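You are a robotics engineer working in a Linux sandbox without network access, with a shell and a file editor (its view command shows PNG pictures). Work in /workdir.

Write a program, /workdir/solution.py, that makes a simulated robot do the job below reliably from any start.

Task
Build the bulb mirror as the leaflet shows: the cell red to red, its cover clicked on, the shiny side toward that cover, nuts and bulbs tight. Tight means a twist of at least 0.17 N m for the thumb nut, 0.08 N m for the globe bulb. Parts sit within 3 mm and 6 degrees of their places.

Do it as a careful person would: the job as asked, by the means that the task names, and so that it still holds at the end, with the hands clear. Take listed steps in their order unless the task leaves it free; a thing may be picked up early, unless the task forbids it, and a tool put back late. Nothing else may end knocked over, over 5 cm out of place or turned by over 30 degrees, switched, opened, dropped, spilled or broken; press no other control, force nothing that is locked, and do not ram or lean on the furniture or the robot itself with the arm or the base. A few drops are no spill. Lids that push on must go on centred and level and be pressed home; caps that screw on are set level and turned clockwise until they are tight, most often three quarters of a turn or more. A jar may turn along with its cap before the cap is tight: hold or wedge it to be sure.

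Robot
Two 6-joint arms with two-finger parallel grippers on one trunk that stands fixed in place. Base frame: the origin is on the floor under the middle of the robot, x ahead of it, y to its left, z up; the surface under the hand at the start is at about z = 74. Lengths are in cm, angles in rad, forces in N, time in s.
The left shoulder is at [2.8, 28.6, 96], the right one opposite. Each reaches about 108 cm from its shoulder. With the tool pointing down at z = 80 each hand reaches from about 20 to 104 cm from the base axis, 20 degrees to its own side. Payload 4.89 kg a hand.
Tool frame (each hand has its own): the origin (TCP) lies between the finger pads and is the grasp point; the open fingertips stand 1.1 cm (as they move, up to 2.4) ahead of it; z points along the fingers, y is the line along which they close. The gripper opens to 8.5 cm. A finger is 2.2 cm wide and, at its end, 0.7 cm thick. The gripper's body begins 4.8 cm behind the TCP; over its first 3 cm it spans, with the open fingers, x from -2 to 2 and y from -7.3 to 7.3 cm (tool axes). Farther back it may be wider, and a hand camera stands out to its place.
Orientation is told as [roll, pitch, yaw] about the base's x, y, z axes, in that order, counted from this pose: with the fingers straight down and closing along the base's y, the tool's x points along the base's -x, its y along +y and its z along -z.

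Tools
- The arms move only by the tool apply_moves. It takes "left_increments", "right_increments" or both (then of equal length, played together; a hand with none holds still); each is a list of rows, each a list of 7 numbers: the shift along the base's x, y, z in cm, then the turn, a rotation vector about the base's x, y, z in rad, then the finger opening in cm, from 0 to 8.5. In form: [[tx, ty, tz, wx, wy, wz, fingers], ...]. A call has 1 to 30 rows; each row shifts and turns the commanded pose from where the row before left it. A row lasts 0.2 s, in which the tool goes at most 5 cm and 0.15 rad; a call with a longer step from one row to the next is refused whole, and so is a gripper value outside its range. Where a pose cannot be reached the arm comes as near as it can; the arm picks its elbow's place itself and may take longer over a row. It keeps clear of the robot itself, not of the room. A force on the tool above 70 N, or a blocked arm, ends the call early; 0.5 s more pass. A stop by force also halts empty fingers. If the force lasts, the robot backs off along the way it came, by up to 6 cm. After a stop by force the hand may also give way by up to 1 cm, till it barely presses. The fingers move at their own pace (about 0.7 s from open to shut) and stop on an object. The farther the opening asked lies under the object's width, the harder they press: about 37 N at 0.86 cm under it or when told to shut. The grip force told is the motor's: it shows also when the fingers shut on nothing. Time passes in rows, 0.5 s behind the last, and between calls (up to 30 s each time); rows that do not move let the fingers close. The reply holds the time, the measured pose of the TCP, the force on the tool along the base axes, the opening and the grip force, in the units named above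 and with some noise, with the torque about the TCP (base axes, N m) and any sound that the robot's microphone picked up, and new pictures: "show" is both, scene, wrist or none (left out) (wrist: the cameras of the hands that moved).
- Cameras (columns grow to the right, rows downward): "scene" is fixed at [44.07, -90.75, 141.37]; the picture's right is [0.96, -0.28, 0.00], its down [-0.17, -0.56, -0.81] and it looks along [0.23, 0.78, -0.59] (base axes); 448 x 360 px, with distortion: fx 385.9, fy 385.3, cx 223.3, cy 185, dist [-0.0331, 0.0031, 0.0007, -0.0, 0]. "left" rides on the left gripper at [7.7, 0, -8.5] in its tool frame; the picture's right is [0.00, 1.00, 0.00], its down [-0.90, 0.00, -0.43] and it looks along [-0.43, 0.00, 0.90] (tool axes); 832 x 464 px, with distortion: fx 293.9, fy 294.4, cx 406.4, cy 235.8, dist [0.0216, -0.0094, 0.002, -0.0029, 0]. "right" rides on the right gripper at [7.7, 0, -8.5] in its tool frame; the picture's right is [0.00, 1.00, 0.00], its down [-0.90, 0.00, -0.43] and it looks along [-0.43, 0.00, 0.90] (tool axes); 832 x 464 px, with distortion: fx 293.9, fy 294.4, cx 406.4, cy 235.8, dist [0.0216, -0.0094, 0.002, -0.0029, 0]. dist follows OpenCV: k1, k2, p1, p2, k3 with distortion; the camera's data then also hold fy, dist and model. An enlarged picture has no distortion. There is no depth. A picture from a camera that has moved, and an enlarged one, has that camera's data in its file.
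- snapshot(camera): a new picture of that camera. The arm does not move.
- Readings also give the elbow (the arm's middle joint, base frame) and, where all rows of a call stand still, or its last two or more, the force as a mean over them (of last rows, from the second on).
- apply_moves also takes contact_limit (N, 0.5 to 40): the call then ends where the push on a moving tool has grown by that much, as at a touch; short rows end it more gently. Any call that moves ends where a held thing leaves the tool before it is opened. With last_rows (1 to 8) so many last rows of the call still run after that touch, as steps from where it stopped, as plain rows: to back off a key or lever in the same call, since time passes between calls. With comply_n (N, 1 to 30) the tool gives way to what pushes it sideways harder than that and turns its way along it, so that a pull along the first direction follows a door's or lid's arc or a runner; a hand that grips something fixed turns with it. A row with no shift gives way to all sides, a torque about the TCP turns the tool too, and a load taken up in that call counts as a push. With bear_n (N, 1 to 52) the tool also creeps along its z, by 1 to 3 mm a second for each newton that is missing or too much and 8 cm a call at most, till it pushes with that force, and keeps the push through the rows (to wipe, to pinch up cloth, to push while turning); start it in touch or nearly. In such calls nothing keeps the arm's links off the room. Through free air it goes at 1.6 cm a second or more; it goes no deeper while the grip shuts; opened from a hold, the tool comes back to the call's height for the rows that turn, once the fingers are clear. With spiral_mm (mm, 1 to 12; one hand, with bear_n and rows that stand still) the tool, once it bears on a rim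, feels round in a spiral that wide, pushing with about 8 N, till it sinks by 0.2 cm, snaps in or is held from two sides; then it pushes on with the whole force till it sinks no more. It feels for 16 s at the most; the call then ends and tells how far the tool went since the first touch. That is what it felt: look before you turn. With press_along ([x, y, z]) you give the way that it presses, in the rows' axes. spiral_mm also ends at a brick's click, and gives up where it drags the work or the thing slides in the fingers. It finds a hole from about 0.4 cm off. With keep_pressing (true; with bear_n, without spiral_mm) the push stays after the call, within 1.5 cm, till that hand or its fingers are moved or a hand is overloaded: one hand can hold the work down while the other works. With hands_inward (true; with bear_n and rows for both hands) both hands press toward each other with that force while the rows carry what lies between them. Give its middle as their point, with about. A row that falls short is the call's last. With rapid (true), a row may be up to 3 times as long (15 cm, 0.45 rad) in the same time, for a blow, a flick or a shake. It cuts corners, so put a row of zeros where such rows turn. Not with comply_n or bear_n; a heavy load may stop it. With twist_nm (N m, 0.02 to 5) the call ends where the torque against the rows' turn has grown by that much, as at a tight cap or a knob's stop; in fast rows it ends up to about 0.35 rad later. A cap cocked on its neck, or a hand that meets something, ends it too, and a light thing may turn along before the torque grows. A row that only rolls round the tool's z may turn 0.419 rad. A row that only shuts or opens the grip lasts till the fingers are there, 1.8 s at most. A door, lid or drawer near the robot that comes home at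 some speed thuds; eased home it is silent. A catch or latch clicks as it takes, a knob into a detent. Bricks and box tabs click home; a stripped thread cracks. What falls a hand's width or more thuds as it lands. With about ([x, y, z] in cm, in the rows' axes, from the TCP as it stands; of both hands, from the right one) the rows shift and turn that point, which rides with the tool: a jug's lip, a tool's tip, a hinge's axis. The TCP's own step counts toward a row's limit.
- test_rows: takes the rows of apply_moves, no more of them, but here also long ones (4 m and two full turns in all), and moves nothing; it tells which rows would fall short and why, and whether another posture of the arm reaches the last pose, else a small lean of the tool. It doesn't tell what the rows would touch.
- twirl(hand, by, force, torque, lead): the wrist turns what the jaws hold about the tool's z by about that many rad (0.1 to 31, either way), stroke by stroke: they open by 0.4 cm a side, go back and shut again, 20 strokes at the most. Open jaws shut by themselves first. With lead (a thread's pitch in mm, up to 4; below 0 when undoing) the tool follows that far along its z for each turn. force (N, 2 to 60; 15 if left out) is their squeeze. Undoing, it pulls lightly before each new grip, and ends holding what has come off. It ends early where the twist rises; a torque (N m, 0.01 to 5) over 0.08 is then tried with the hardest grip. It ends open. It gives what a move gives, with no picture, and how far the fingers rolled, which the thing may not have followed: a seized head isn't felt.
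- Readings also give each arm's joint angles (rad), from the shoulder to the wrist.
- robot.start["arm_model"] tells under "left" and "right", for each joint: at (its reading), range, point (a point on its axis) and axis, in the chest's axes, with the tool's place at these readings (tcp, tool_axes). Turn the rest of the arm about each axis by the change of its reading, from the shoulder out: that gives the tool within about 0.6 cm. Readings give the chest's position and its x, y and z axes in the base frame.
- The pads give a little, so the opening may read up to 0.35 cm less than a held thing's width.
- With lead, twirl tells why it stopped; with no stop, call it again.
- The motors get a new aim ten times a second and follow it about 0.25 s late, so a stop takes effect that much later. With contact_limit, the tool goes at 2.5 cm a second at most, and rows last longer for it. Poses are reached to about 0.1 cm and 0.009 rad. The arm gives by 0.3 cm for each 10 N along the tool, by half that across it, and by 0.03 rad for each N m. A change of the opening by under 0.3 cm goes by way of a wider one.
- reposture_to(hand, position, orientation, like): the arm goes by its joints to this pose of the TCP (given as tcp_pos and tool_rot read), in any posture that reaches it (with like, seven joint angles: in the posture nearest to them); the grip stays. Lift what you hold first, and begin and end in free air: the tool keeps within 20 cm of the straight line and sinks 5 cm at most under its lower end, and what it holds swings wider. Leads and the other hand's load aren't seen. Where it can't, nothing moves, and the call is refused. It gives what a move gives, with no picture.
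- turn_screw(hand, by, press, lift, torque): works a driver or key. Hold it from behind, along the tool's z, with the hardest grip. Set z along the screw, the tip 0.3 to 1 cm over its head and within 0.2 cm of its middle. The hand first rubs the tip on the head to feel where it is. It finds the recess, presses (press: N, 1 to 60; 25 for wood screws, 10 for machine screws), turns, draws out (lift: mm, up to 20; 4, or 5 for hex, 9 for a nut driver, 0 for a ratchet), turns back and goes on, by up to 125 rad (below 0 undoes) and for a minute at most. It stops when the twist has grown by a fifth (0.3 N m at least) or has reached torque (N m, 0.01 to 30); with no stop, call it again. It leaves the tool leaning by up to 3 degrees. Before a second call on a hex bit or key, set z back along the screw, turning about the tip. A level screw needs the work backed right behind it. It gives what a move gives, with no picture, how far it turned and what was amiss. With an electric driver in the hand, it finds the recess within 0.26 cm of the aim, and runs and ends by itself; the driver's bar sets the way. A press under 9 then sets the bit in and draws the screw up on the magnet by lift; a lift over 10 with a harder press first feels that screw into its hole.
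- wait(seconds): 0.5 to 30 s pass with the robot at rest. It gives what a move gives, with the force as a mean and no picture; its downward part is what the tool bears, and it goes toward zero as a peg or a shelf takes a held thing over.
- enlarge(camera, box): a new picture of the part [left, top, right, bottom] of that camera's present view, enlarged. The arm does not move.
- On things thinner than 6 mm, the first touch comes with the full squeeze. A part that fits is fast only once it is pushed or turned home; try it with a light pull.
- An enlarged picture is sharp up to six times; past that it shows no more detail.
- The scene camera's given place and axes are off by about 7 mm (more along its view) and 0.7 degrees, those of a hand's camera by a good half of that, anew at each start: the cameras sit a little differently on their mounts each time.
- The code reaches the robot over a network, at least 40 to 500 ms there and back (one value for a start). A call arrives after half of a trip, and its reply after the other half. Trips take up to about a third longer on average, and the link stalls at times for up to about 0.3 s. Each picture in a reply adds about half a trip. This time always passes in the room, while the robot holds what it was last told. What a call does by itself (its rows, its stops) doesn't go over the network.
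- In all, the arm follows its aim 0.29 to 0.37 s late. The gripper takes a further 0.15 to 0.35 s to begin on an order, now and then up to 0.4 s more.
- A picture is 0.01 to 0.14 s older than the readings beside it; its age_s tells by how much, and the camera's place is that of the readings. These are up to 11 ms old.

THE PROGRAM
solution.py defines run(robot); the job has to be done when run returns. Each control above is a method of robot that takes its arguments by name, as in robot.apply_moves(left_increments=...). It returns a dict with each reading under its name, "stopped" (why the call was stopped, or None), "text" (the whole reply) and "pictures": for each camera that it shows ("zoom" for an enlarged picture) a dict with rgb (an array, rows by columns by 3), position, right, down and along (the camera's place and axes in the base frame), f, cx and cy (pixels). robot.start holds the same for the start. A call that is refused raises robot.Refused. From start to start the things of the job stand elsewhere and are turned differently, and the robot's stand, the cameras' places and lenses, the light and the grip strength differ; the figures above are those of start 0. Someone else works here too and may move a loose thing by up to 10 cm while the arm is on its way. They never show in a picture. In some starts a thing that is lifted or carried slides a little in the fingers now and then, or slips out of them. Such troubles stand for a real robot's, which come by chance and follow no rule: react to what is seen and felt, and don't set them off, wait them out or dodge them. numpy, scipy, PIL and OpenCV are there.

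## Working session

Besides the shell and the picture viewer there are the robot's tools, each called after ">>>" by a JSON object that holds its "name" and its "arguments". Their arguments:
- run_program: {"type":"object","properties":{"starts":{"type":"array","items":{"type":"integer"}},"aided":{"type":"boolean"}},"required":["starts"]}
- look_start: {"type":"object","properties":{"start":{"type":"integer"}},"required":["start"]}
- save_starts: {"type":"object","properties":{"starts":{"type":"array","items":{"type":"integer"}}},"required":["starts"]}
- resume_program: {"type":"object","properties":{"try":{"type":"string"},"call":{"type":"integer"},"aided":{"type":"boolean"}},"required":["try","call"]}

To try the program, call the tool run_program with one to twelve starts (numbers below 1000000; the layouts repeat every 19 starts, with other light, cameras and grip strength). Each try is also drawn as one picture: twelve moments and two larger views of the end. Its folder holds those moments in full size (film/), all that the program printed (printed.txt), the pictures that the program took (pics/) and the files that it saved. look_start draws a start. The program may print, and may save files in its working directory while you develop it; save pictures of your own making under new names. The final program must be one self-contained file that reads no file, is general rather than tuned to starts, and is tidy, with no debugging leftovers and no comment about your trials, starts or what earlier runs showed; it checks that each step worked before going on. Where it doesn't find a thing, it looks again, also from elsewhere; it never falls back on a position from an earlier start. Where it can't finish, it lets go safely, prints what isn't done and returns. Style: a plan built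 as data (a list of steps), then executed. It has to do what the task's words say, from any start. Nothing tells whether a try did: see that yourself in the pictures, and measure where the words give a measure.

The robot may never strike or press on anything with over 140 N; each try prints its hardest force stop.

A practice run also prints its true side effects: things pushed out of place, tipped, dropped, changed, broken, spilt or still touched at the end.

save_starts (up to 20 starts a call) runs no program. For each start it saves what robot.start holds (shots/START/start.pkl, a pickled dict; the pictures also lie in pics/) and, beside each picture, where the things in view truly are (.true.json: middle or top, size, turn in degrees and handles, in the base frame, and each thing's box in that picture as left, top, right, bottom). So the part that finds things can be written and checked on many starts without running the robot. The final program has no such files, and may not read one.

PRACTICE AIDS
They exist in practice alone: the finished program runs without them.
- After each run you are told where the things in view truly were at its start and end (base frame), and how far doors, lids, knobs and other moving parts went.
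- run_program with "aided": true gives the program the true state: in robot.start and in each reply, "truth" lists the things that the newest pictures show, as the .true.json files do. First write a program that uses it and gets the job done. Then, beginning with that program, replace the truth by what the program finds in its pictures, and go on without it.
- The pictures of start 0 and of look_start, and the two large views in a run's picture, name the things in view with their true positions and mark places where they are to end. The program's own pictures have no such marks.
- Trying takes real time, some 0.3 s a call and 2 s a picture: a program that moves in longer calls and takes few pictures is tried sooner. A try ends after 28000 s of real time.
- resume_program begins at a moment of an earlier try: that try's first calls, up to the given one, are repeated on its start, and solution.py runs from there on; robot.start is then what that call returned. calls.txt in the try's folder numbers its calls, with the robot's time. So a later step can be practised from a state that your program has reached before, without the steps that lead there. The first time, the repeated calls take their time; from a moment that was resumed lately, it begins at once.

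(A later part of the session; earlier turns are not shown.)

```bash
cd /workdir && ls && wc -l src/*.py
```

```text
dev
pics
runs
shots
solution.py
src
start0
tmp
    15 src/_head.py
    86 src/a_geometry.py
   318 src/b_models.py
   131 src/c_kit.py
   383 src/d_vision.py
   133 src/e_scene.py
   242 src/f_arms.py
   154 src/g_planning.py
   662 src/h_builder.py
  2124 total
```

```bash
cd /workdir && cat src/h_builder.py
```

```text
# ---------------------------------------------------------------- the work
HOVER = 17.2  # height over the table at which a part's underside clears the rods and sockets
SURVEY_HEIGHT = 112.0
CLEAR_OF_TRUNK = 23.0
FOOT_SLID = np.array([0.3, 0.3, 0.02, 0.001, 0.001, 0.03])
IN_FINGERS = np.array([0.3, 0.04, 0.3, 0.004, 0.1, 0.004])
GLOBE_IN_FINGERS = np.array([0.3, 0.04, 0.3, 0.1, 0.1, 0.1])
SEATED = np.array([0.04, 0.04, 0.3, 0.01, 0.01, 0.02])
ON_THREAD = np.array([0.1, 0.1, 0.4, 0.05, 0.05, 0.05])
# Where to feel for the way in, in the foot's frame, after each look.
NUDGES = [np.vstack([NONE, radius * circle(4) @ rot(turn * EZ)]) for radius, turn in ((0.13, np.pi / 4), (0.16, 0), (0.26, np.pi / 4), (0.3, 0))]


class Builder:
    def __init__(self, robot):
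        self.link, self.scene = Link(robot), Scene()
        self.hands = self.link.hands
        self.missing = {}  # how many parts of each kind are still to go in
        self.fallen = set()  # the kinds of which a part has slipped out of the fingers
        self.surveys = 0

    # ------------------------------------------------------------ getting about
    def obstacles(self, hand, with_other=True):
        solids = self.scene.obstacles([hand.load])
        return solids + Solids(hand.other.bulk(), margin=1.5) if with_other else solids

    def way(self, hand, goal):
        """A route that passes over all loose things, since these may have been moved."""
        points = np.vstack([hand_skin(8.5)[0]] + ([carry(hand.held, hand.load.kind.model.skin(1.0))] if hand.load else []))
        below = max(-(points @ pose[2, :3]).min() for pose in (hand.aim, goal))
        lowest = self.scene.skyline([hand.load]) + below + 2 if self.scene.built else SURVEY_HEIGHT
        return route(hand, goal, self.obstacles(hand), lowest)

    def follow(self, hand, poses):
        stopped = hand.play(poses)
        self.check_load(hand)
        if stopped:
            raise Trouble(f"the {hand.side} arm was stopped on its way")
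        hand.settle(poses[-1])

    def travel(self, hand, goal):
        """Takes a hand to a pose through free air. The other hand makes way if it must."""
        poses = self.way(hand, goal)
        if poses is None and not hand.other.load:
            self.park(hand.other)
            poses = self.way(hand, goal)
        if poses is None:
            raise Trouble(f"there is no free way for the {hand.side} hand")
        self.follow(hand, poses)

    def leave(self, hand):
        """Takes a hand out to its own side. Tells whether there was a way."""
        goal = frame((48, np.sign(hand.arm.points[0, 1]) * 42, SURVEY_HEIGHT - 4), DOWN)
        poses = self.way(hand, hand.arm.rolled(goal[None], np.clip(hand.arm.roll(hand.aim[None]), -2.5, 2.5))[0])
        if poses is not None:
            self.follow(hand, poses)
        return poses is not None

    def park(self, hand):
        if not (self.leave(hand) or self.leave(hand.other) and self.leave(hand)):
            raise Trouble(f"the {hand.side} hand has no way out")

    def make_way(self, hand, poses):
        """Sends the other hand off if it is near any of these poses of a hand."""
        other = Solids(hand.other.bulk(), margin=1.3)
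        if min(hand_room(other, poses, 8.5).min(), hand.arm_room(other, poses).min()) < 2.4:
            self.park(hand.other)

    def check_load(self, hand):
        if hand.load and not hand.pinches(hand.hold.width):
            part, hand.load = hand.load, None
            self.scene.loose.remove(part)
            self.fallen.add(part.kind)
            raise Trouble(f"the {part.kind.name} is not in the fingers any more")

    @property
    def holder(self):
        return next((hand for hand in self.hands if hand.load), None)

    def nearest_hand(self, thing):
        return min(self.hands, key=lambda hand: abs(thing.pose[1, 3] - hand.arm.points[0, 1]))

    # ------------------------------------------------------------ looking
    def vantage(self, hand, points, subjects, known=(), elevations=(20, 38, 55), sweep=()):
        """Takes a hand's camera to where it has the points in view and adds most to the known views of the subjects.

        These are (things, spread) pairs. It keeps clear of the other hand at the poses of its sweep; with none, that
        hand can be sent off."""
        if hand.width < 8:
            hand.grip(8.5)
        robot, obstacles = hand.other.bulk(), self.scene.obstacles()
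        for pose in sweep:
            obstacles += Solids(hand.other.bulk(pose), margin=2.0)
        for choice in (elevations, (8, 30, 46, 65)):
            poses = np.stack([viewpoints(points, choice, stretch) for stretch in (1.0, 1.35, 0.75, 1.7)], 1)
            poses = np.vstack([poses, [[hand.aim] * 4]]).reshape(-1, 4, 4)
            room = np.minimum(hand_room(obstacles, poses, 8.5), hand.arm_room(obstacles, poses))
            free = ((room > 2.0) & (poses[:, 0, 3] > CLEAR_OF_TRUNK)).reshape(-1, 4)
            poses = poses[(4 * np.arange(len(free)) + free.argmax(1))[free.any(1)]]
            if len(poses) < (4 if choice is elevations else 1):
                continue
            views, rolls = [hand.view_from(pose, robot=robot) for pose in poses], hand.arm.roll(np.vstack([poses, hand.aim[None]]))
            framed = np.array([view.frames(view.project(points)).mean() > 0.6 for view in views], bool)
            merit = -0.02 * norm(poses[:, :3, 3] - hand.aim[:3, 3]) - 0.3 * np.abs(rolls[:-1] - rolls[-1])
            for things, spread in subjects:
                others = self.scene.solids(things)
                before = np.eye(6) + sum(knowledge(view, things, others, spread) for view in known)
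                merit += [np.linalg.slogdet(before + knowledge(view, things, others, spread))[1] for view in views]
            for pose in poses[framed][np.argsort(-merit[framed])[:6]]:
                if sum(gap(pose, hand.aim)) < 0.01:
                    return
                if not len(sweep) or self.way(hand, pose) is not None:
                    return self.travel(hand, pose)
        raise Trouble(f"the {hand.side} camera has no place to look from")

    def overview(self):
        """Pictures of the whole table from above, from other places each time."""
        left, right = self.hands
        shift, heading = ((0, 0), (5, 35), (-5, -35), (9, 70), (0, -70))[self.surveys % 5]
        self.surveys += 1
        views = []
        for hand, x, y in ((left, 46, 44), (right, 46, -10), (left, 72, 44), (right, 72, -10),
                           (right, 72, -44), (left, 72, 10), (right, 46, -44), (left, 46, 10)):
            if hand.load:
                continue
            if hand.width < 8:
                hand.grip(8.5)
            axes = (turned(EZ, heading * np.sign(y)) @ turned(EY, 5))[:3, :3] @ DOWN
            try:
                self.travel(hand, frame((x + shift, y, SURVEY_HEIGHT), axes))
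                views.append(hand.glance())
            except Trouble as trouble:
                print(f"One view is left out: {trouble}.")
        return views

    def first_look(self):
        """Finds the table, the furniture, the foot and the parts, and calibrates both cameras on the foot."""
        scene = self.scene = Scene()
        views = self.overview()
        for hand in self.hands:
            own = [view for view in views if view.camera is hand.camera]
            if not own:
                raise Trouble(f"there is no picture from the {hand.side} camera")
            hand.camera.correction = np.eye(4)
            hand.camera.balance(own)
        scene.find_table(views)
        atlas = scene.chart(views)
        scene.find_furniture(atlas)
        if not scene.find_foot(atlas):
            raise Trouble("the foot is not to be seen")
        calibrate(scene.foot, views, scene.solids(scene.built), (1, 0.7, 0.5, 0.3, 0.2))
        self.find_parts(scene.chart(views))
        close = [view for hand in self.hands for view in self.views_around_foot(hand)]
        others = scene.solids(scene.built)
        calibrate(scene.foot, close, others, (0.7, 0.5, 0.3, 0.2, 0.12, 0.08, 0.08))
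        for view in close:
            matched, shown = edge_tally([scene.foot], [view], others)
            if matched < 0.55 * shown:
                raise Trouble("the pictures of the foot do not agree with each other")
        for thing in scene.furniture + scene.loose:
            self.refine(thing, views, LOOSE * 0.5 if thing.kind.holds else ON_TABLE, 0.5)

    def views_around_foot(self, hand):
        """Close pictures of the foot, with the wrist rolled and leaning in ways that show how the camera sits."""
        points, views = self.scene.foot.skin(), []
        wanted = [(20, -2.3), (48, -1.0), (20, 0.0), (48, 1.0), (20, 2.3)]
        for elevation, roll in wanted[::1 if hand.arm.roll(hand.aim[None])[0] < 0 else -1]:
            poses, obstacles = viewpoints(points, [elevation, 0.75 * elevation]), self.scene.obstacles()
            free = np.minimum(hand_room(obstacles, poses, 8.5), hand.arm_room(obstacles, poses)) > 2.3
            misfit = np.abs(hand.arm.roll(poses) - roll) + 0.5 * (np.arange(len(poses)) >= len(poses) / 2) + 99 * ~free
            self.travel(hand, poses[misfit.argmin()])
            views += hand.look(points)
        return views

    def find_parts(self, atlas):
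        """Finds anew all the parts that are neither built in nor in a hand."""
        scene = self.scene
        scene.loose = [hand.load for hand in self.hands if hand.load]
        for anyhow, kind in product((False, True), (COVER, PANEL, POST, BAR, CELL, BULB, NUT)):
            count = self.missing.get(kind, 0) - sum(part.kind is kind for part in scene.loose)
            if count > 0:
                scene.find_parts(kind, atlas, count, anyhow)
        for view in atlas.views:
            view.forget()

    def survey(self):
        atlas = self.scene.chart(self.overview())
        self.scene.find_furniture(atlas)
        if not self.scene.find_foot(atlas):
            raise Trouble("the foot is not to be seen")
        self.find_parts(atlas)

    def follow_foot(self, views):
        """Measures the foot anew by all that is built on it, as it slides easily. Tells whether it is about where it was."""
        scene = self.scene
        result = fit(scene.built, views, scene.solids(scene.built), scene.foot.pose, FOOT_SLID, 0.3, 4)
        if result.edges < 0.6:
            return False
        level = result.change @ scene.foot.pose
        level = frame((*level[:2, 3], TABLE), rot(np.arctan2(level[1, 0], level[0, 0]) * EZ))
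        change = level @ inverse(scene.foot.pose)
        for thing in scene.built:
            thing.pose = change @ thing.pose
        return True

    def check_foot(self, views):
        """Follows the foot; if it has been moved, looks for it again, and gives up the present move."""
        if not self.follow_foot(views):
            for hand in self.hands:
                self.park(hand)
            self.survey()
            raise Trouble("the foot was not where it had been")

    def refine(self, thing, views, spread=LOOSE * 0.5, reach=0.25):
        result = max((fit([thing], views, self.scene.solids([thing]), frame(thing.middle), spread, *effort)
                      for effort in ((reach, 2), (0.12, 1))), key=lambda found: found.score)
        if result.good:
            thing.pose = result.change @ thing.pose
        return result.good

    def inspect(self, part):
        """Takes a close look at a loose part, or two if it has fallen over. Tells whether it is still there."""
        hand, kind, others = self.nearest_hand(part), part.kind, self.scene.solids([part])
        fallen, views = bool(kind in (COVER, NUT, BULB) and (kind in self.fallen or part.pose[2, 2] < 0.9)), []
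        for _ in range(1 + fallen):
            self.vantage(hand, part.skin(), [([part], LOOSE)], views or part.views[-1:], (38, 55))
            views += hand.look(part.skin())
        result, pose = best_reading(kind, part.pose, views, others, LOOSE * 0.5, 0.4, 4, fallen)
        if not result.good:
            return False
        stayed = norm(Thing(kind, pose).middle - part.middle) < 0.5
        part.pose = pose
        self.refine(part, part.views * int(stayed) + views)
        part.views = views
        return True

    def choose_part(self, step):
        """The loose part for a step, closely seen where it lies now."""
        seat = self.seats(step)[0][:3, 3]
        for _ in range(5):
            parts = [part for part in self.scene.loose if part.kind is step.kind]
            if parts:
                part = min(parts, key=lambda part: (part.awkward, norm(part.pose[:3, 3] - seat)))
                if part.awkward < 2 and self.inspect(part):
                    return part
                print(f"The {step.kind.name} is looked for anew.")
            self.survey()
        raise Trouble(f"no loose {step.kind.name} is to be seen")

    # ------------------------------------------------------------ picking
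    def take_hold(self, part, grasp):
        """Closes a hand on a part, after a last look at it from just above."""
        hand, above = grasp.hand, backed_off(grasp.tool, [6.0])[0]
        self.make_way(hand, part.pose @ np.stack([above, grasp.tool]))
        hand.opening = grasp.opening
        self.travel(hand, part.pose @ above)
        views, before, earlier, part.views = hand.look(part.skin()), part.pose, part.views, []
        seen = self.refine(part, earlier + views)
        matched, shown = edge_tally([part], views, self.scene.solids([part]))
        if not seen or offset(part.kind, part.pose, before)[0] > 0.5 or matched < 0.4 * shown:
            raise Trouble(f"the {part.kind.name} is not where it was")
        tool = part.pose @ grasp.tool
        self.scene.tried.append(tool)
        part.awkward += 1
        hand.slide(backed_off(tool, [4.5])[0])
        if hand.slide(tool, 0.5, contact_limit=6) and gap(hand.pose, tool)[0] > 0.25:
            hand.slide(backed_off(hand.aim, [5.0])[0])
            raise Trouble(f"the fingers met something on the way to the {part.kind.name}")
        hand.pinch(grasp.hold.width, part.kind.force)
        if not hand.pinches(grasp.hold.width):
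            hand.grip(grasp.opening)
            hand.slide(backed_off(hand.aim, [6.0])[0])
            raise Trouble(f"the fingers did not close on the {part.kind.name} as they should")
        hand.load, hand.hold, hand.source = part, grasp.hold, part.pose
        hand.held = shifted(inverse(grasp.tool), carry(inverse(hand.pose), tool[:3, 3]) * [1, 0, 1])

    def lift(self, hand):
        """Lifts a part straight up, out of what it lies in or sits on."""
        part = hand.load
        others, skin = self.scene.solids([part]), part.skin()
        rise = next((rise for rise in np.arange(3, 18, 1.5) if others.distance(skin + rise * EZ).min() > 1.0), 18)
        stuck = hand.slide(shifted(hand.aim, 1.5 * EZ), 0.4, contact_limit=15)
        self.check_load(hand)
        if stuck:
< truncated lines 285-371 >
...t clear how the {part.kind.name} sits in the fingers")

    def align(self, hand, target):
        """Brings a held part as exactly to a pose as the arm allows: turned once, then only shifted."""
        for attempt in range(3):
            turn = target[:3, :3] @ hand.load.pose[:3, :3].T
            turn = turn if attempt == 0 and norm(rotvec(turn)) > 0.006 else np.eye(3)
            place = target[:3, 3] - turn @ hand.pose[:3, :3] @ hand.held[:3, 3]
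            if attempt and norm(place[:2] - hand.aim[:2, 3]) < 0.05 and abs(place[2] - hand.aim[2, 3]) < 0.15:
                return
            hand.slide(frame(place, turn @ hand.aim[:3, :3]), 1.0)
            self.check_load(hand)

    def lower(self, hand, depth, force, step=0.2):
        """Lowers a hand till it is stopped, by depth cm at most. Tells how far the part went."""
        before = hand.pose[2, 3]
        hand.slide(shifted(hand.aim, -depth * EZ), step, contact_limit=force)
        self.check_load(hand)
        return before - hand.pose[2, 3]

    def set_down(self, hand, targets=None):
        """Stands a held part on the table: at one of the targets, or else on any free spot."""
        part = hand.load
        for targets in [targets] if targets else [self.table_poses(part, rest) for rest in part.kind.rests]:
            choice = self.best_target(hand, targets, 3.0)
            if choice is not None:
                hover = shifted(targets[choice], 3.0 * EZ)
                self.travel(hand, shifted(hover, EZ) @ inverse(hand.held))
                try:
                    self.measure_load(hand, 4)
                    self.align(hand, hover)
                except Trouble:
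                    if not hand.load:
                        raise
                self.lower(hand, 1.8, 4, 0.5)
                self.lower(hand, 2.5, 2.5, 0.12)
                return self.release(hand)
        raise Trouble(f"the {part.kind.name} cannot be set down as it is held")

    def insert(self, hand, step):
        """Carries a part over its seat, measures it there, and lowers it in by feel."""
        part, kind, rise = hand.load, step.kind, self.rise_over(step)
        choice = self.best_target(hand, self.seats(step), rise)
        if choice is None:
            self.set_down(hand)
            raise Trouble(f"the {kind.name} could not go in as it was held")

        def above(height):
            return shifted(self.seats(step)[choice], height * EZ)

        self.make_way(hand, np.stack([above(0), above(rise)]) @ inverse(hand.held))
        self.travel(hand, above(rise + 2) @ inverse(hand.held))
        for attempt, nudges in enumerate(NUDGES):
            for _ in range(3):
                self.measure_load(hand, rise + 2, step)
                distance, angle = gap(part.pose, above(rise + 1.5))
                if distance < 1.5 and angle < 0.1:
                    break
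                self.travel(hand, above(rise + 2) @ inverse(hand.held))
            if attempt:
                self.leave(hand.other)
            self.link.sounds = ""
            self.align(hand, above(rise + 0.4))
            if self.feel_in(hand, above(0), nudges @ self.scene.foot.pose[:3, :3].T) and self.press_home(hand, above(0)):
                return self.release(hand)
            short = part.pose[2, 3] - above(0)[2, 3]
            print(f"The {kind.name} stopped {short:.1f} cm short of its seat.")
            hand.slide(shifted(hand.aim, (rise + 2 - short) * EZ), 0.8)
            self.check_load(hand)
        self.set_down(hand)
        raise Trouble(f"the {kind.name} does not go in")

    def feel_in(self, hand, seat, nudges):
        """Lowers a part to its mate and taps about there, till it sinks in. Tells whether it did."""
        part = hand.load
        mouth, depth = shifted(seat, part.kind.entry * EZ), min(0.6, part.kind.entry)
        free = part.pose[2, 3] - mouth[2, 3] - 0.8
        if free > 1 and self.lower(hand, free, 5, 0.5) < free - 0.5:
            return False
        for nudge in nudges:
            self.align(hand, shifted(mouth, nudge + 0.4 * EZ))
            self.lower(hand, 0.4 + depth, 5, 0.15)
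            if part.pose[2, 3] < mouth[2, 3] - 0.55 * depth:
                return True
            hand.slide(shifted(hand.aim, 0.35 * EZ), 0.4)
        return False

    def press_home(self, hand, seat):
        """Lowers a part the rest of its way, and past its catch. Tells whether it got there."""
        part = hand.load
        for force in (5, 8, 12, 12):
            left = part.pose[2, 3] - seat[2, 3]
            if left < 1.2 or self.lower(hand, left - 0.6, force, 0.5) > left - 0.9:
                self.lower(hand, part.pose[2, 3] - seat[2, 3] + 0.5, force, 0.12)
            left = part.pose[2, 3] - seat[2, 3]
            if part.kind.clicks:
                if left < 0.3 and (self.link.sounds or force > 10 and left < 0.15):
                    return True
            elif left < 0.2 or left < 0.35 and force > 5:
                return True
            sideways = hand.read("force") * [1, 1, 0]
            hand.slide(shifted(hand.aim, 0.2 * EZ + 0.1 * unit(sideways) * (norm(sideways) > 2)), 0.2)
        return False

    def push_down(self, step, part):
        """Straightens a part that is nearly in its seat and presses it down, unless its thread has already taken it."""
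        seat = min(self.seats(step), key=lambda seat: gap(part.pose, seat)[1])
        height = part.pose[2, 3] - seat[2, 3]
        if step.kind.thread and height < -0.2:
            return self.nearest_hand(part)
        grasp = plan_grasp(self.scene, self.hands, part, [seat], 0.5)
        if not grasp:
            raise Trouble(f"the fingers cannot get at the {part.kind.name}")
        self.take_hold(part, grasp)
        grasp.hand.slide(shifted(seat, height * EZ) @ grasp.tool, 0.2)
        self.lower(grasp.hand, height + 0.6, 5 if step.kind.thread else 12, 0.1)
        self.release(grasp.hand)
        return grasp.hand

    def misfit(self, step, part):
        """How far a part is from its seat, or from anywhere along its thread: in cm and rad."""
        seat, thread = self.scene.foot.pose @ step.seat, step.kind.thread
        height = np.clip(part.pose[2, 3] - seat[2, 3], 0, thread.start) if thread else 0
        return offset(step.kind, part.pose, shifted(seat, height * EZ))

    def measure_seated(self, hand, step, part):
        """Measures a part at its seat with both cameras. Tells whether it is to be seen there."""
        scene, views = self.scene, []
        points, spread = np.vstack([part.skin(), scene.around(step)]), ON_THREAD if step.kind.thread else SEATED
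        seat = min(self.seats(step), key=lambda seat: gap(part.pose, seat)[1])
        on_foot = inverse(scene.foot.pose) @ frame((*seat[:2, 3], part.pose[2, 3]), seat[:3, :3])
        for watcher in (hand, hand.other, hand.other):
            part.pose = scene.foot.pose @ on_foot
            if views:
                self.vantage(watcher, points, [([part], spread), (scene.built, FOOT_SLID)], views, sweep=[watcher.other.aim])
            views += watcher.look(points)
            if watcher is not hand and self.follow_foot(views):
                part.pose = scene.foot.pose @ on_foot
                result = fit([part], views, scene.solids([part]), frame(part.middle), spread, 0.3, 5)
                if result.good or result.edges > 0.85:
                    part.pose, part.views = result.change @ part.pose, views
                    return True
        return False

    def put_in(self, step):
        """Brings a part to its seat, or onto its thread, and sees that it is there. Returns the hand and the part."""
        kind = step.kind
        for _ in range(5):
            hand, slack = self.holder, 1.5 if kind.thread else 1
            part = hand.load if hand else self.choose_part(step)
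            distance, angle = self.misfit(step, part)
            if not hand and distance < 1.0 and angle < 0.35:
                hand, slack = self.push_down(step, part), slack + 0.2
            elif hand or self.fetch(step, part):
                hand = self.holder
                self.insert(hand, step)
            else:
                continue
            if self.measure_seated(hand, step, part):
                distance, angle = self.misfit(step, part)
                if distance < 0.25 * slack and angle < 0.08 * slack:
                    return hand, part
                print(f"The {kind.name} is {distance:.2f} cm and {np.degrees(angle):.0f} degrees off its seat.")
        raise Trouble(f"the {kind.name} does not stay in its seat")

    # ------------------------------------------------------------ screwing
    def screw_poses(self, hand, part, rolls):
        """The tool's poses, from straight above, on a part that stands on its thread."""
        hold = part.kind.holds[0]
        point = part.pose[:3, 3] + (hold.point[2] + tip_reach(hold.width) - hold.depths[0]) * EZ
        return hand.arm.rolled(np.stack([frame(point, DOWN)] * len(rolls)), np.array(rolls))

    def roll(self, hand, angle, rate, pitch=0.0, **options):
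        """Rolls the wrist clockwise, following a thread. Tells how far it got and whether it was stopped."""
        before, count = hand.arm.roll(hand.pose[None])[0], int(abs(angle) / rate) + 1
        angles = np.r_[np.arange(1, count + 1) / count, 1][:, None] * angle * EZ
        stopped = hand.play(hand.aim @ frame(angles * pitch / (2 * np.pi), rot(angles)), **options)
        return hand.arm.roll(hand.pose[None])[0] - before, stopped

    def regrip(self, hand, step, part, force):
        """Opens the fingers, rolls back, looks where the foot is now, and closes them on the part again."""
        scene, width = self.scene, step.kind.holds[0].width
        hand.grip(width + 0.8)
        self.roll(hand, -ROLL_LIMIT - hand.arm.roll(hand.aim[None])[0], 0.41)
        self.check_foot(hand.look(scene.around(step)))
        part.pose = frame((*carry(scene.foot.pose, step.seat[:3, 3])[:2], part.pose[2, 3]))
        goal = self.screw_poses(hand, part, [-ROLL_LIMIT])[0]
        if hand.slide(goal, 0.5, contact_limit=5) and gap(hand.pose, goal)[0] > 0.3:
            raise Trouble(f"the fingers met something beside the {step.kind.name}")
        if gap(hand.aim, goal)[0] > 0.05:
            hand.slide(goal)
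        hand.pinch(width, force)
        if abs(hand.width - width) > 0.6:
            raise Trouble(f"the fingers did not close on the {step.kind.name} as they should")

    def screw(self, hand, step, part):
        """Turns a part down its thread and tightens it, then sees that it is in its seat."""
        width, obstacles = step.kind.holds[0].width, self.scene.obstacles()
        rolls = np.linspace(-ROLL_LIMIT, ROLL_LIMIT, 12)
        hand = max((hand, hand.other), key=lambda hand: min(1, hand.arm_room(obstacles, self.screw_poses(hand, part, rolls)).min()))
        spin = self.screw_poses(hand, part, rolls)
        self.make_way(hand, np.vstack([spin, shifted(spin, 5 * EZ)]))
        hand.opening = width + 0.8
        self.travel(hand, shifted(spin[0], 4 * EZ))
        try:
            self.run_down(hand, step, part)
            self.tighten(hand, step, part)
        finally:
            if hand.pose[2, 3] < spin[0, 2, 3] + 2:
                hand.grip(width + 0.8)
                hand.slide(backed_off(hand.aim, [5.0])[0], 1.0)
        if not self.measure_seated(hand, step, part):
            raise Trouble(f"the {step.kind.name} is not to be seen in its seat")
        distance, _ = offset(step.kind, part.pose, self.scene.foot.pose @ step.seat)
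        if distance > 0.25:
            raise Trouble(f"the {step.kind.name} is {distance:.2f} cm off its seat")

    def run_down(self, hand, step, part):
        """Turns a part stroke by stroke, with a light grip, till its twist begins to rise."""
        thread, seat = step.kind.thread, TABLE + step.seat[2, 3]
        for _ in range(int(thread.start / thread.pitch) + 5):
            self.regrip(hand, step, part, 8)
            near = part.pose[2, 3] < seat + thread.pitch + 0.1
            angle, stopped = self.roll(hand, 2 * ROLL_LIMIT, 0.2 if near else 0.41, thread.pitch, twist_nm=0.055)
            part.pose[2, 3] = max(seat, part.pose[2, 3] - angle * thread.pitch / (2 * np.pi))
            if stopped and (part.pose[2, 3] < seat + thread.pitch + 0.15 or angle < 1):
                return

    def tighten(self, hand, step, part):
        """Turns in small steps till the twist is ample; or safely enough, if the grip gives way before."""
        for margin in (1.3, 1.15, 1.15, 1.15):
            self.regrip(hand, step, part, step.kind.force)
            wanted, angle, twists = margin * step.kind.thread.tight + 0.01, 0, [0.0] * 3
            while angle < 3:
                turn = 0.1 if twists[-1] < wanted - 0.14 else 0.05
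                angle += turn
                hand.play([hand.aim @ frame(axes=rot(turn * EZ))])
                twists.append(hand.read("moment")[2])
                if np.mean(twists[-4:]) > wanted:
                    return
        raise Trouble(f"the {step.kind.name} does not get tight")

    # ------------------------------------------------------------ the whole job
    def persist(self, name, action, tries=6):
        for _ in range(tries):
            try:
                return action()
            except Trouble as trouble:
                print(f"At {name}: {trouble}.")
        raise Trouble(f"{name} did not succeed")

    def prepare(self, plan):
        for step in plan:
            self.missing[step.kind] = self.missing.get(step.kind, 0) + 1
        self.persist("the first look", self.first_look)

    def mount(self, step):
        hand, part = self.put_in(step)
        if step.kind.thread:
            self.screw(hand, step, part)
        part.pose, part.views = self.scene.foot.pose @ step.seat, []
        self.scene.loose.remove(part)
        self.scene.built.append(part)
        self.missing[step.kind] -= 1

    def perform(self, step):
        self.persist(step.name, lambda: self.mount(step))

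    def withdraw(self):
        """Sets down what is still held, on the table or else where it came from, and takes both hands clear of the work."""
        for hand in sorted(self.hands, key=lambda hand: not hand.load):
            for back in (False, True, True):
                try:
                    if hand.load:
                        self.set_down(hand, [hand.source] * back)
                    self.park(hand)
                    break
                except Trouble as trouble:
                    print(f"At clearing the {hand.side} hand: {trouble}.")


def run(robot):
    builder, pending = Builder(robot), list(PLAN)
    try:
        builder.prepare(PLAN)
        for step in PLAN:
            builder.perform(step)
            pending.remove(step)
            print(f"Done: {step.name}.")
    except Trouble as trouble:
        print(f"Stopped: {trouble}. Not done: {'; '.join(step.name for step in pending)}.")
    builder.withdraw()
```

```bash
cd /workdir && sed -n 283,374p src/h_builder.py
```

```text
        self.check_load(hand)
        if stuck:
            self.release(hand)
            raise Trouble(f"the {part.kind.name} is stuck")
        hand.slide(shifted(hand.aim, (rise - 1.5) * EZ), 1.5)
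        self.check_load(hand)

    def release(self, hand):
        hand.let_go(hand.hold.width + 0.8)
        hand.slide(backed_off(hand.aim, [1.5])[0], 0.5)
        hand.slide(backed_off(hand.aim, [4.5])[0])

    def seats(self, step):
        """Where a part may be let go: in its seat, or at the start of its thread."""
        pose = shifted(self.scene.foot.pose @ step.seat, step.kind.thread.start * EZ if step.kind.thread else 0)
        return [pose @ turn for turn in step.kind.alike]

    def rise_over(self, step):
        return TABLE + HOVER - Thing(step.kind, self.seats(step)[0]).skin()[:, 2].min()

    def fetch(self, step, part):
        """Picks a part up in a way that suits its seat. Tells whether it could; if not, it moves it to a better place."""
        grasp = plan_grasp(self.scene, self.hands, part, self.seats(step), self.rise_over(step) + 1.5)
        if grasp:
            self.take_hold(part, grasp)
            self.lift(grasp.hand)
            return True
        print(f"The {step.kind.name} cannot go in as it lies; it is set down elsewhere first.")
        for rest in part.kind.rests:
            targets = self.table_poses(part, rest)
            grasp = plan_grasp(self.scene, self.hands, part, targets, 3.0)
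            if grasp:
                self.take_hold(part, grasp)
                self.lift(grasp.hand)
                self.set_down(grasp.hand, [grasp.target])
                return False
        part.awkward += 1
        raise Trouble(f"the fingers cannot get at the {part.kind.name}")

    # ------------------------------------------------------------ putting
    def table_poses(self, part, rest):
        spot = self.scene.free_spot(part, (self.holder or self.nearest_hand(part)).arm.points[0])
        spins = part.kind.alike if abs(rest[2, 2]) < 0.99 or part.kind.alike is not ANY_SPIN else [UPRIGHT]
        return [frame(spot) @ turn @ lying(part.kind, rest, TABLE) @ spin for turn in ANY_SPIN for spin in spins]

    def best_target(self, hand, targets, rise):
        """Which of the targets suits the way in which the hand holds its part."""
        tools = np.array(targets) @ inverse(hand.held)
        room = placing_room(hand, self.obstacles(hand, False), tools, hand.hold.width, rise)
        turn = np.abs(hand.arm.roll(tools) - hand.arm.roll(hand.aim[None]))
        cost = np.where((room > -0.1) & (lean(tools) < 1.05), lean(tools) + 0.1 * turn + np.maximum(0, 1.5 - room), np.inf)
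        return int(cost.argmin()) if np.isfinite(cost).any() else None

    def find_load(self, hand, views):
        """Fits a held part to the views: where it was taken, or else slid down between the fingers."""
        part, others, best = hand.load, self.scene.solids([hand.load]), Fit(UPRIGHT)
        spread = GLOBE_IN_FINGERS if part.kind is BULB else IN_FINGERS
        for slip, reach, tries in [(0, 0.14, 1)] + [(slip, 0.4, 4) for slip in (0, 0.6, 1.2, 1.8, 2.4)]:
            slid = frame(-slip * EZ)
            pivot = slid @ frame(carry(part.pose, hand.hold.point), hand.pose[:3, :3])
            result = fit(moved([part], slid), views, others, pivot, spread, reach, tries)
            if result.edges > best.edges + 0.02:
                best, best.change = result, result.change @ slid
            if best.edges > (0.8 if tries > 1 else 0.88):
                break
        return best

    def measure_load(self, hand, depth, step=None):
        """Measures with both cameras how a part sits in the fingers, and where its seat is, depth cm under it."""
        part, watcher, scene, known = hand.load, hand.other, self.scene, []
        subjects = [([part], LOOSE)] + [(scene.built, FOOT_SLID)] * bool(step)
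        for least in (0.75, 0.7, 0.6, 0.6):
            points, before = np.vstack([part.skin(), scene.around(step)]) if step else part.skin(), part.middle
            views = hand.look(part.skin())
            self.vantage(watcher, points, subjects, views + known, sweep=shifted(hand.aim, np.linspace(0, -depth, 3)[:, None] * EZ))
            views += watcher.look(part.skin())
            hand.rest(1)
            self.check_load(hand)
            result = self.find_load(hand, views)
            if result.edges > 0.55:
                part.pose = result.change @ part.pose
                hand.held = inverse(hand.pose) @ part.pose
            if result.edges < least:
                known += views
            elif norm(part.middle - before) < 0.5:
                if step:
                    self.check_foot(watcher.look(scene.around(step)) + hand.look(scene.around(step)))
                return
        raise Trouble(f"it is not clear how the {part.kind.name} sits in the fingers")

    def align(self, hand, target):
        """Brings a held part as exactly to a pose as the arm allows: turned once, then only shifted."""
```

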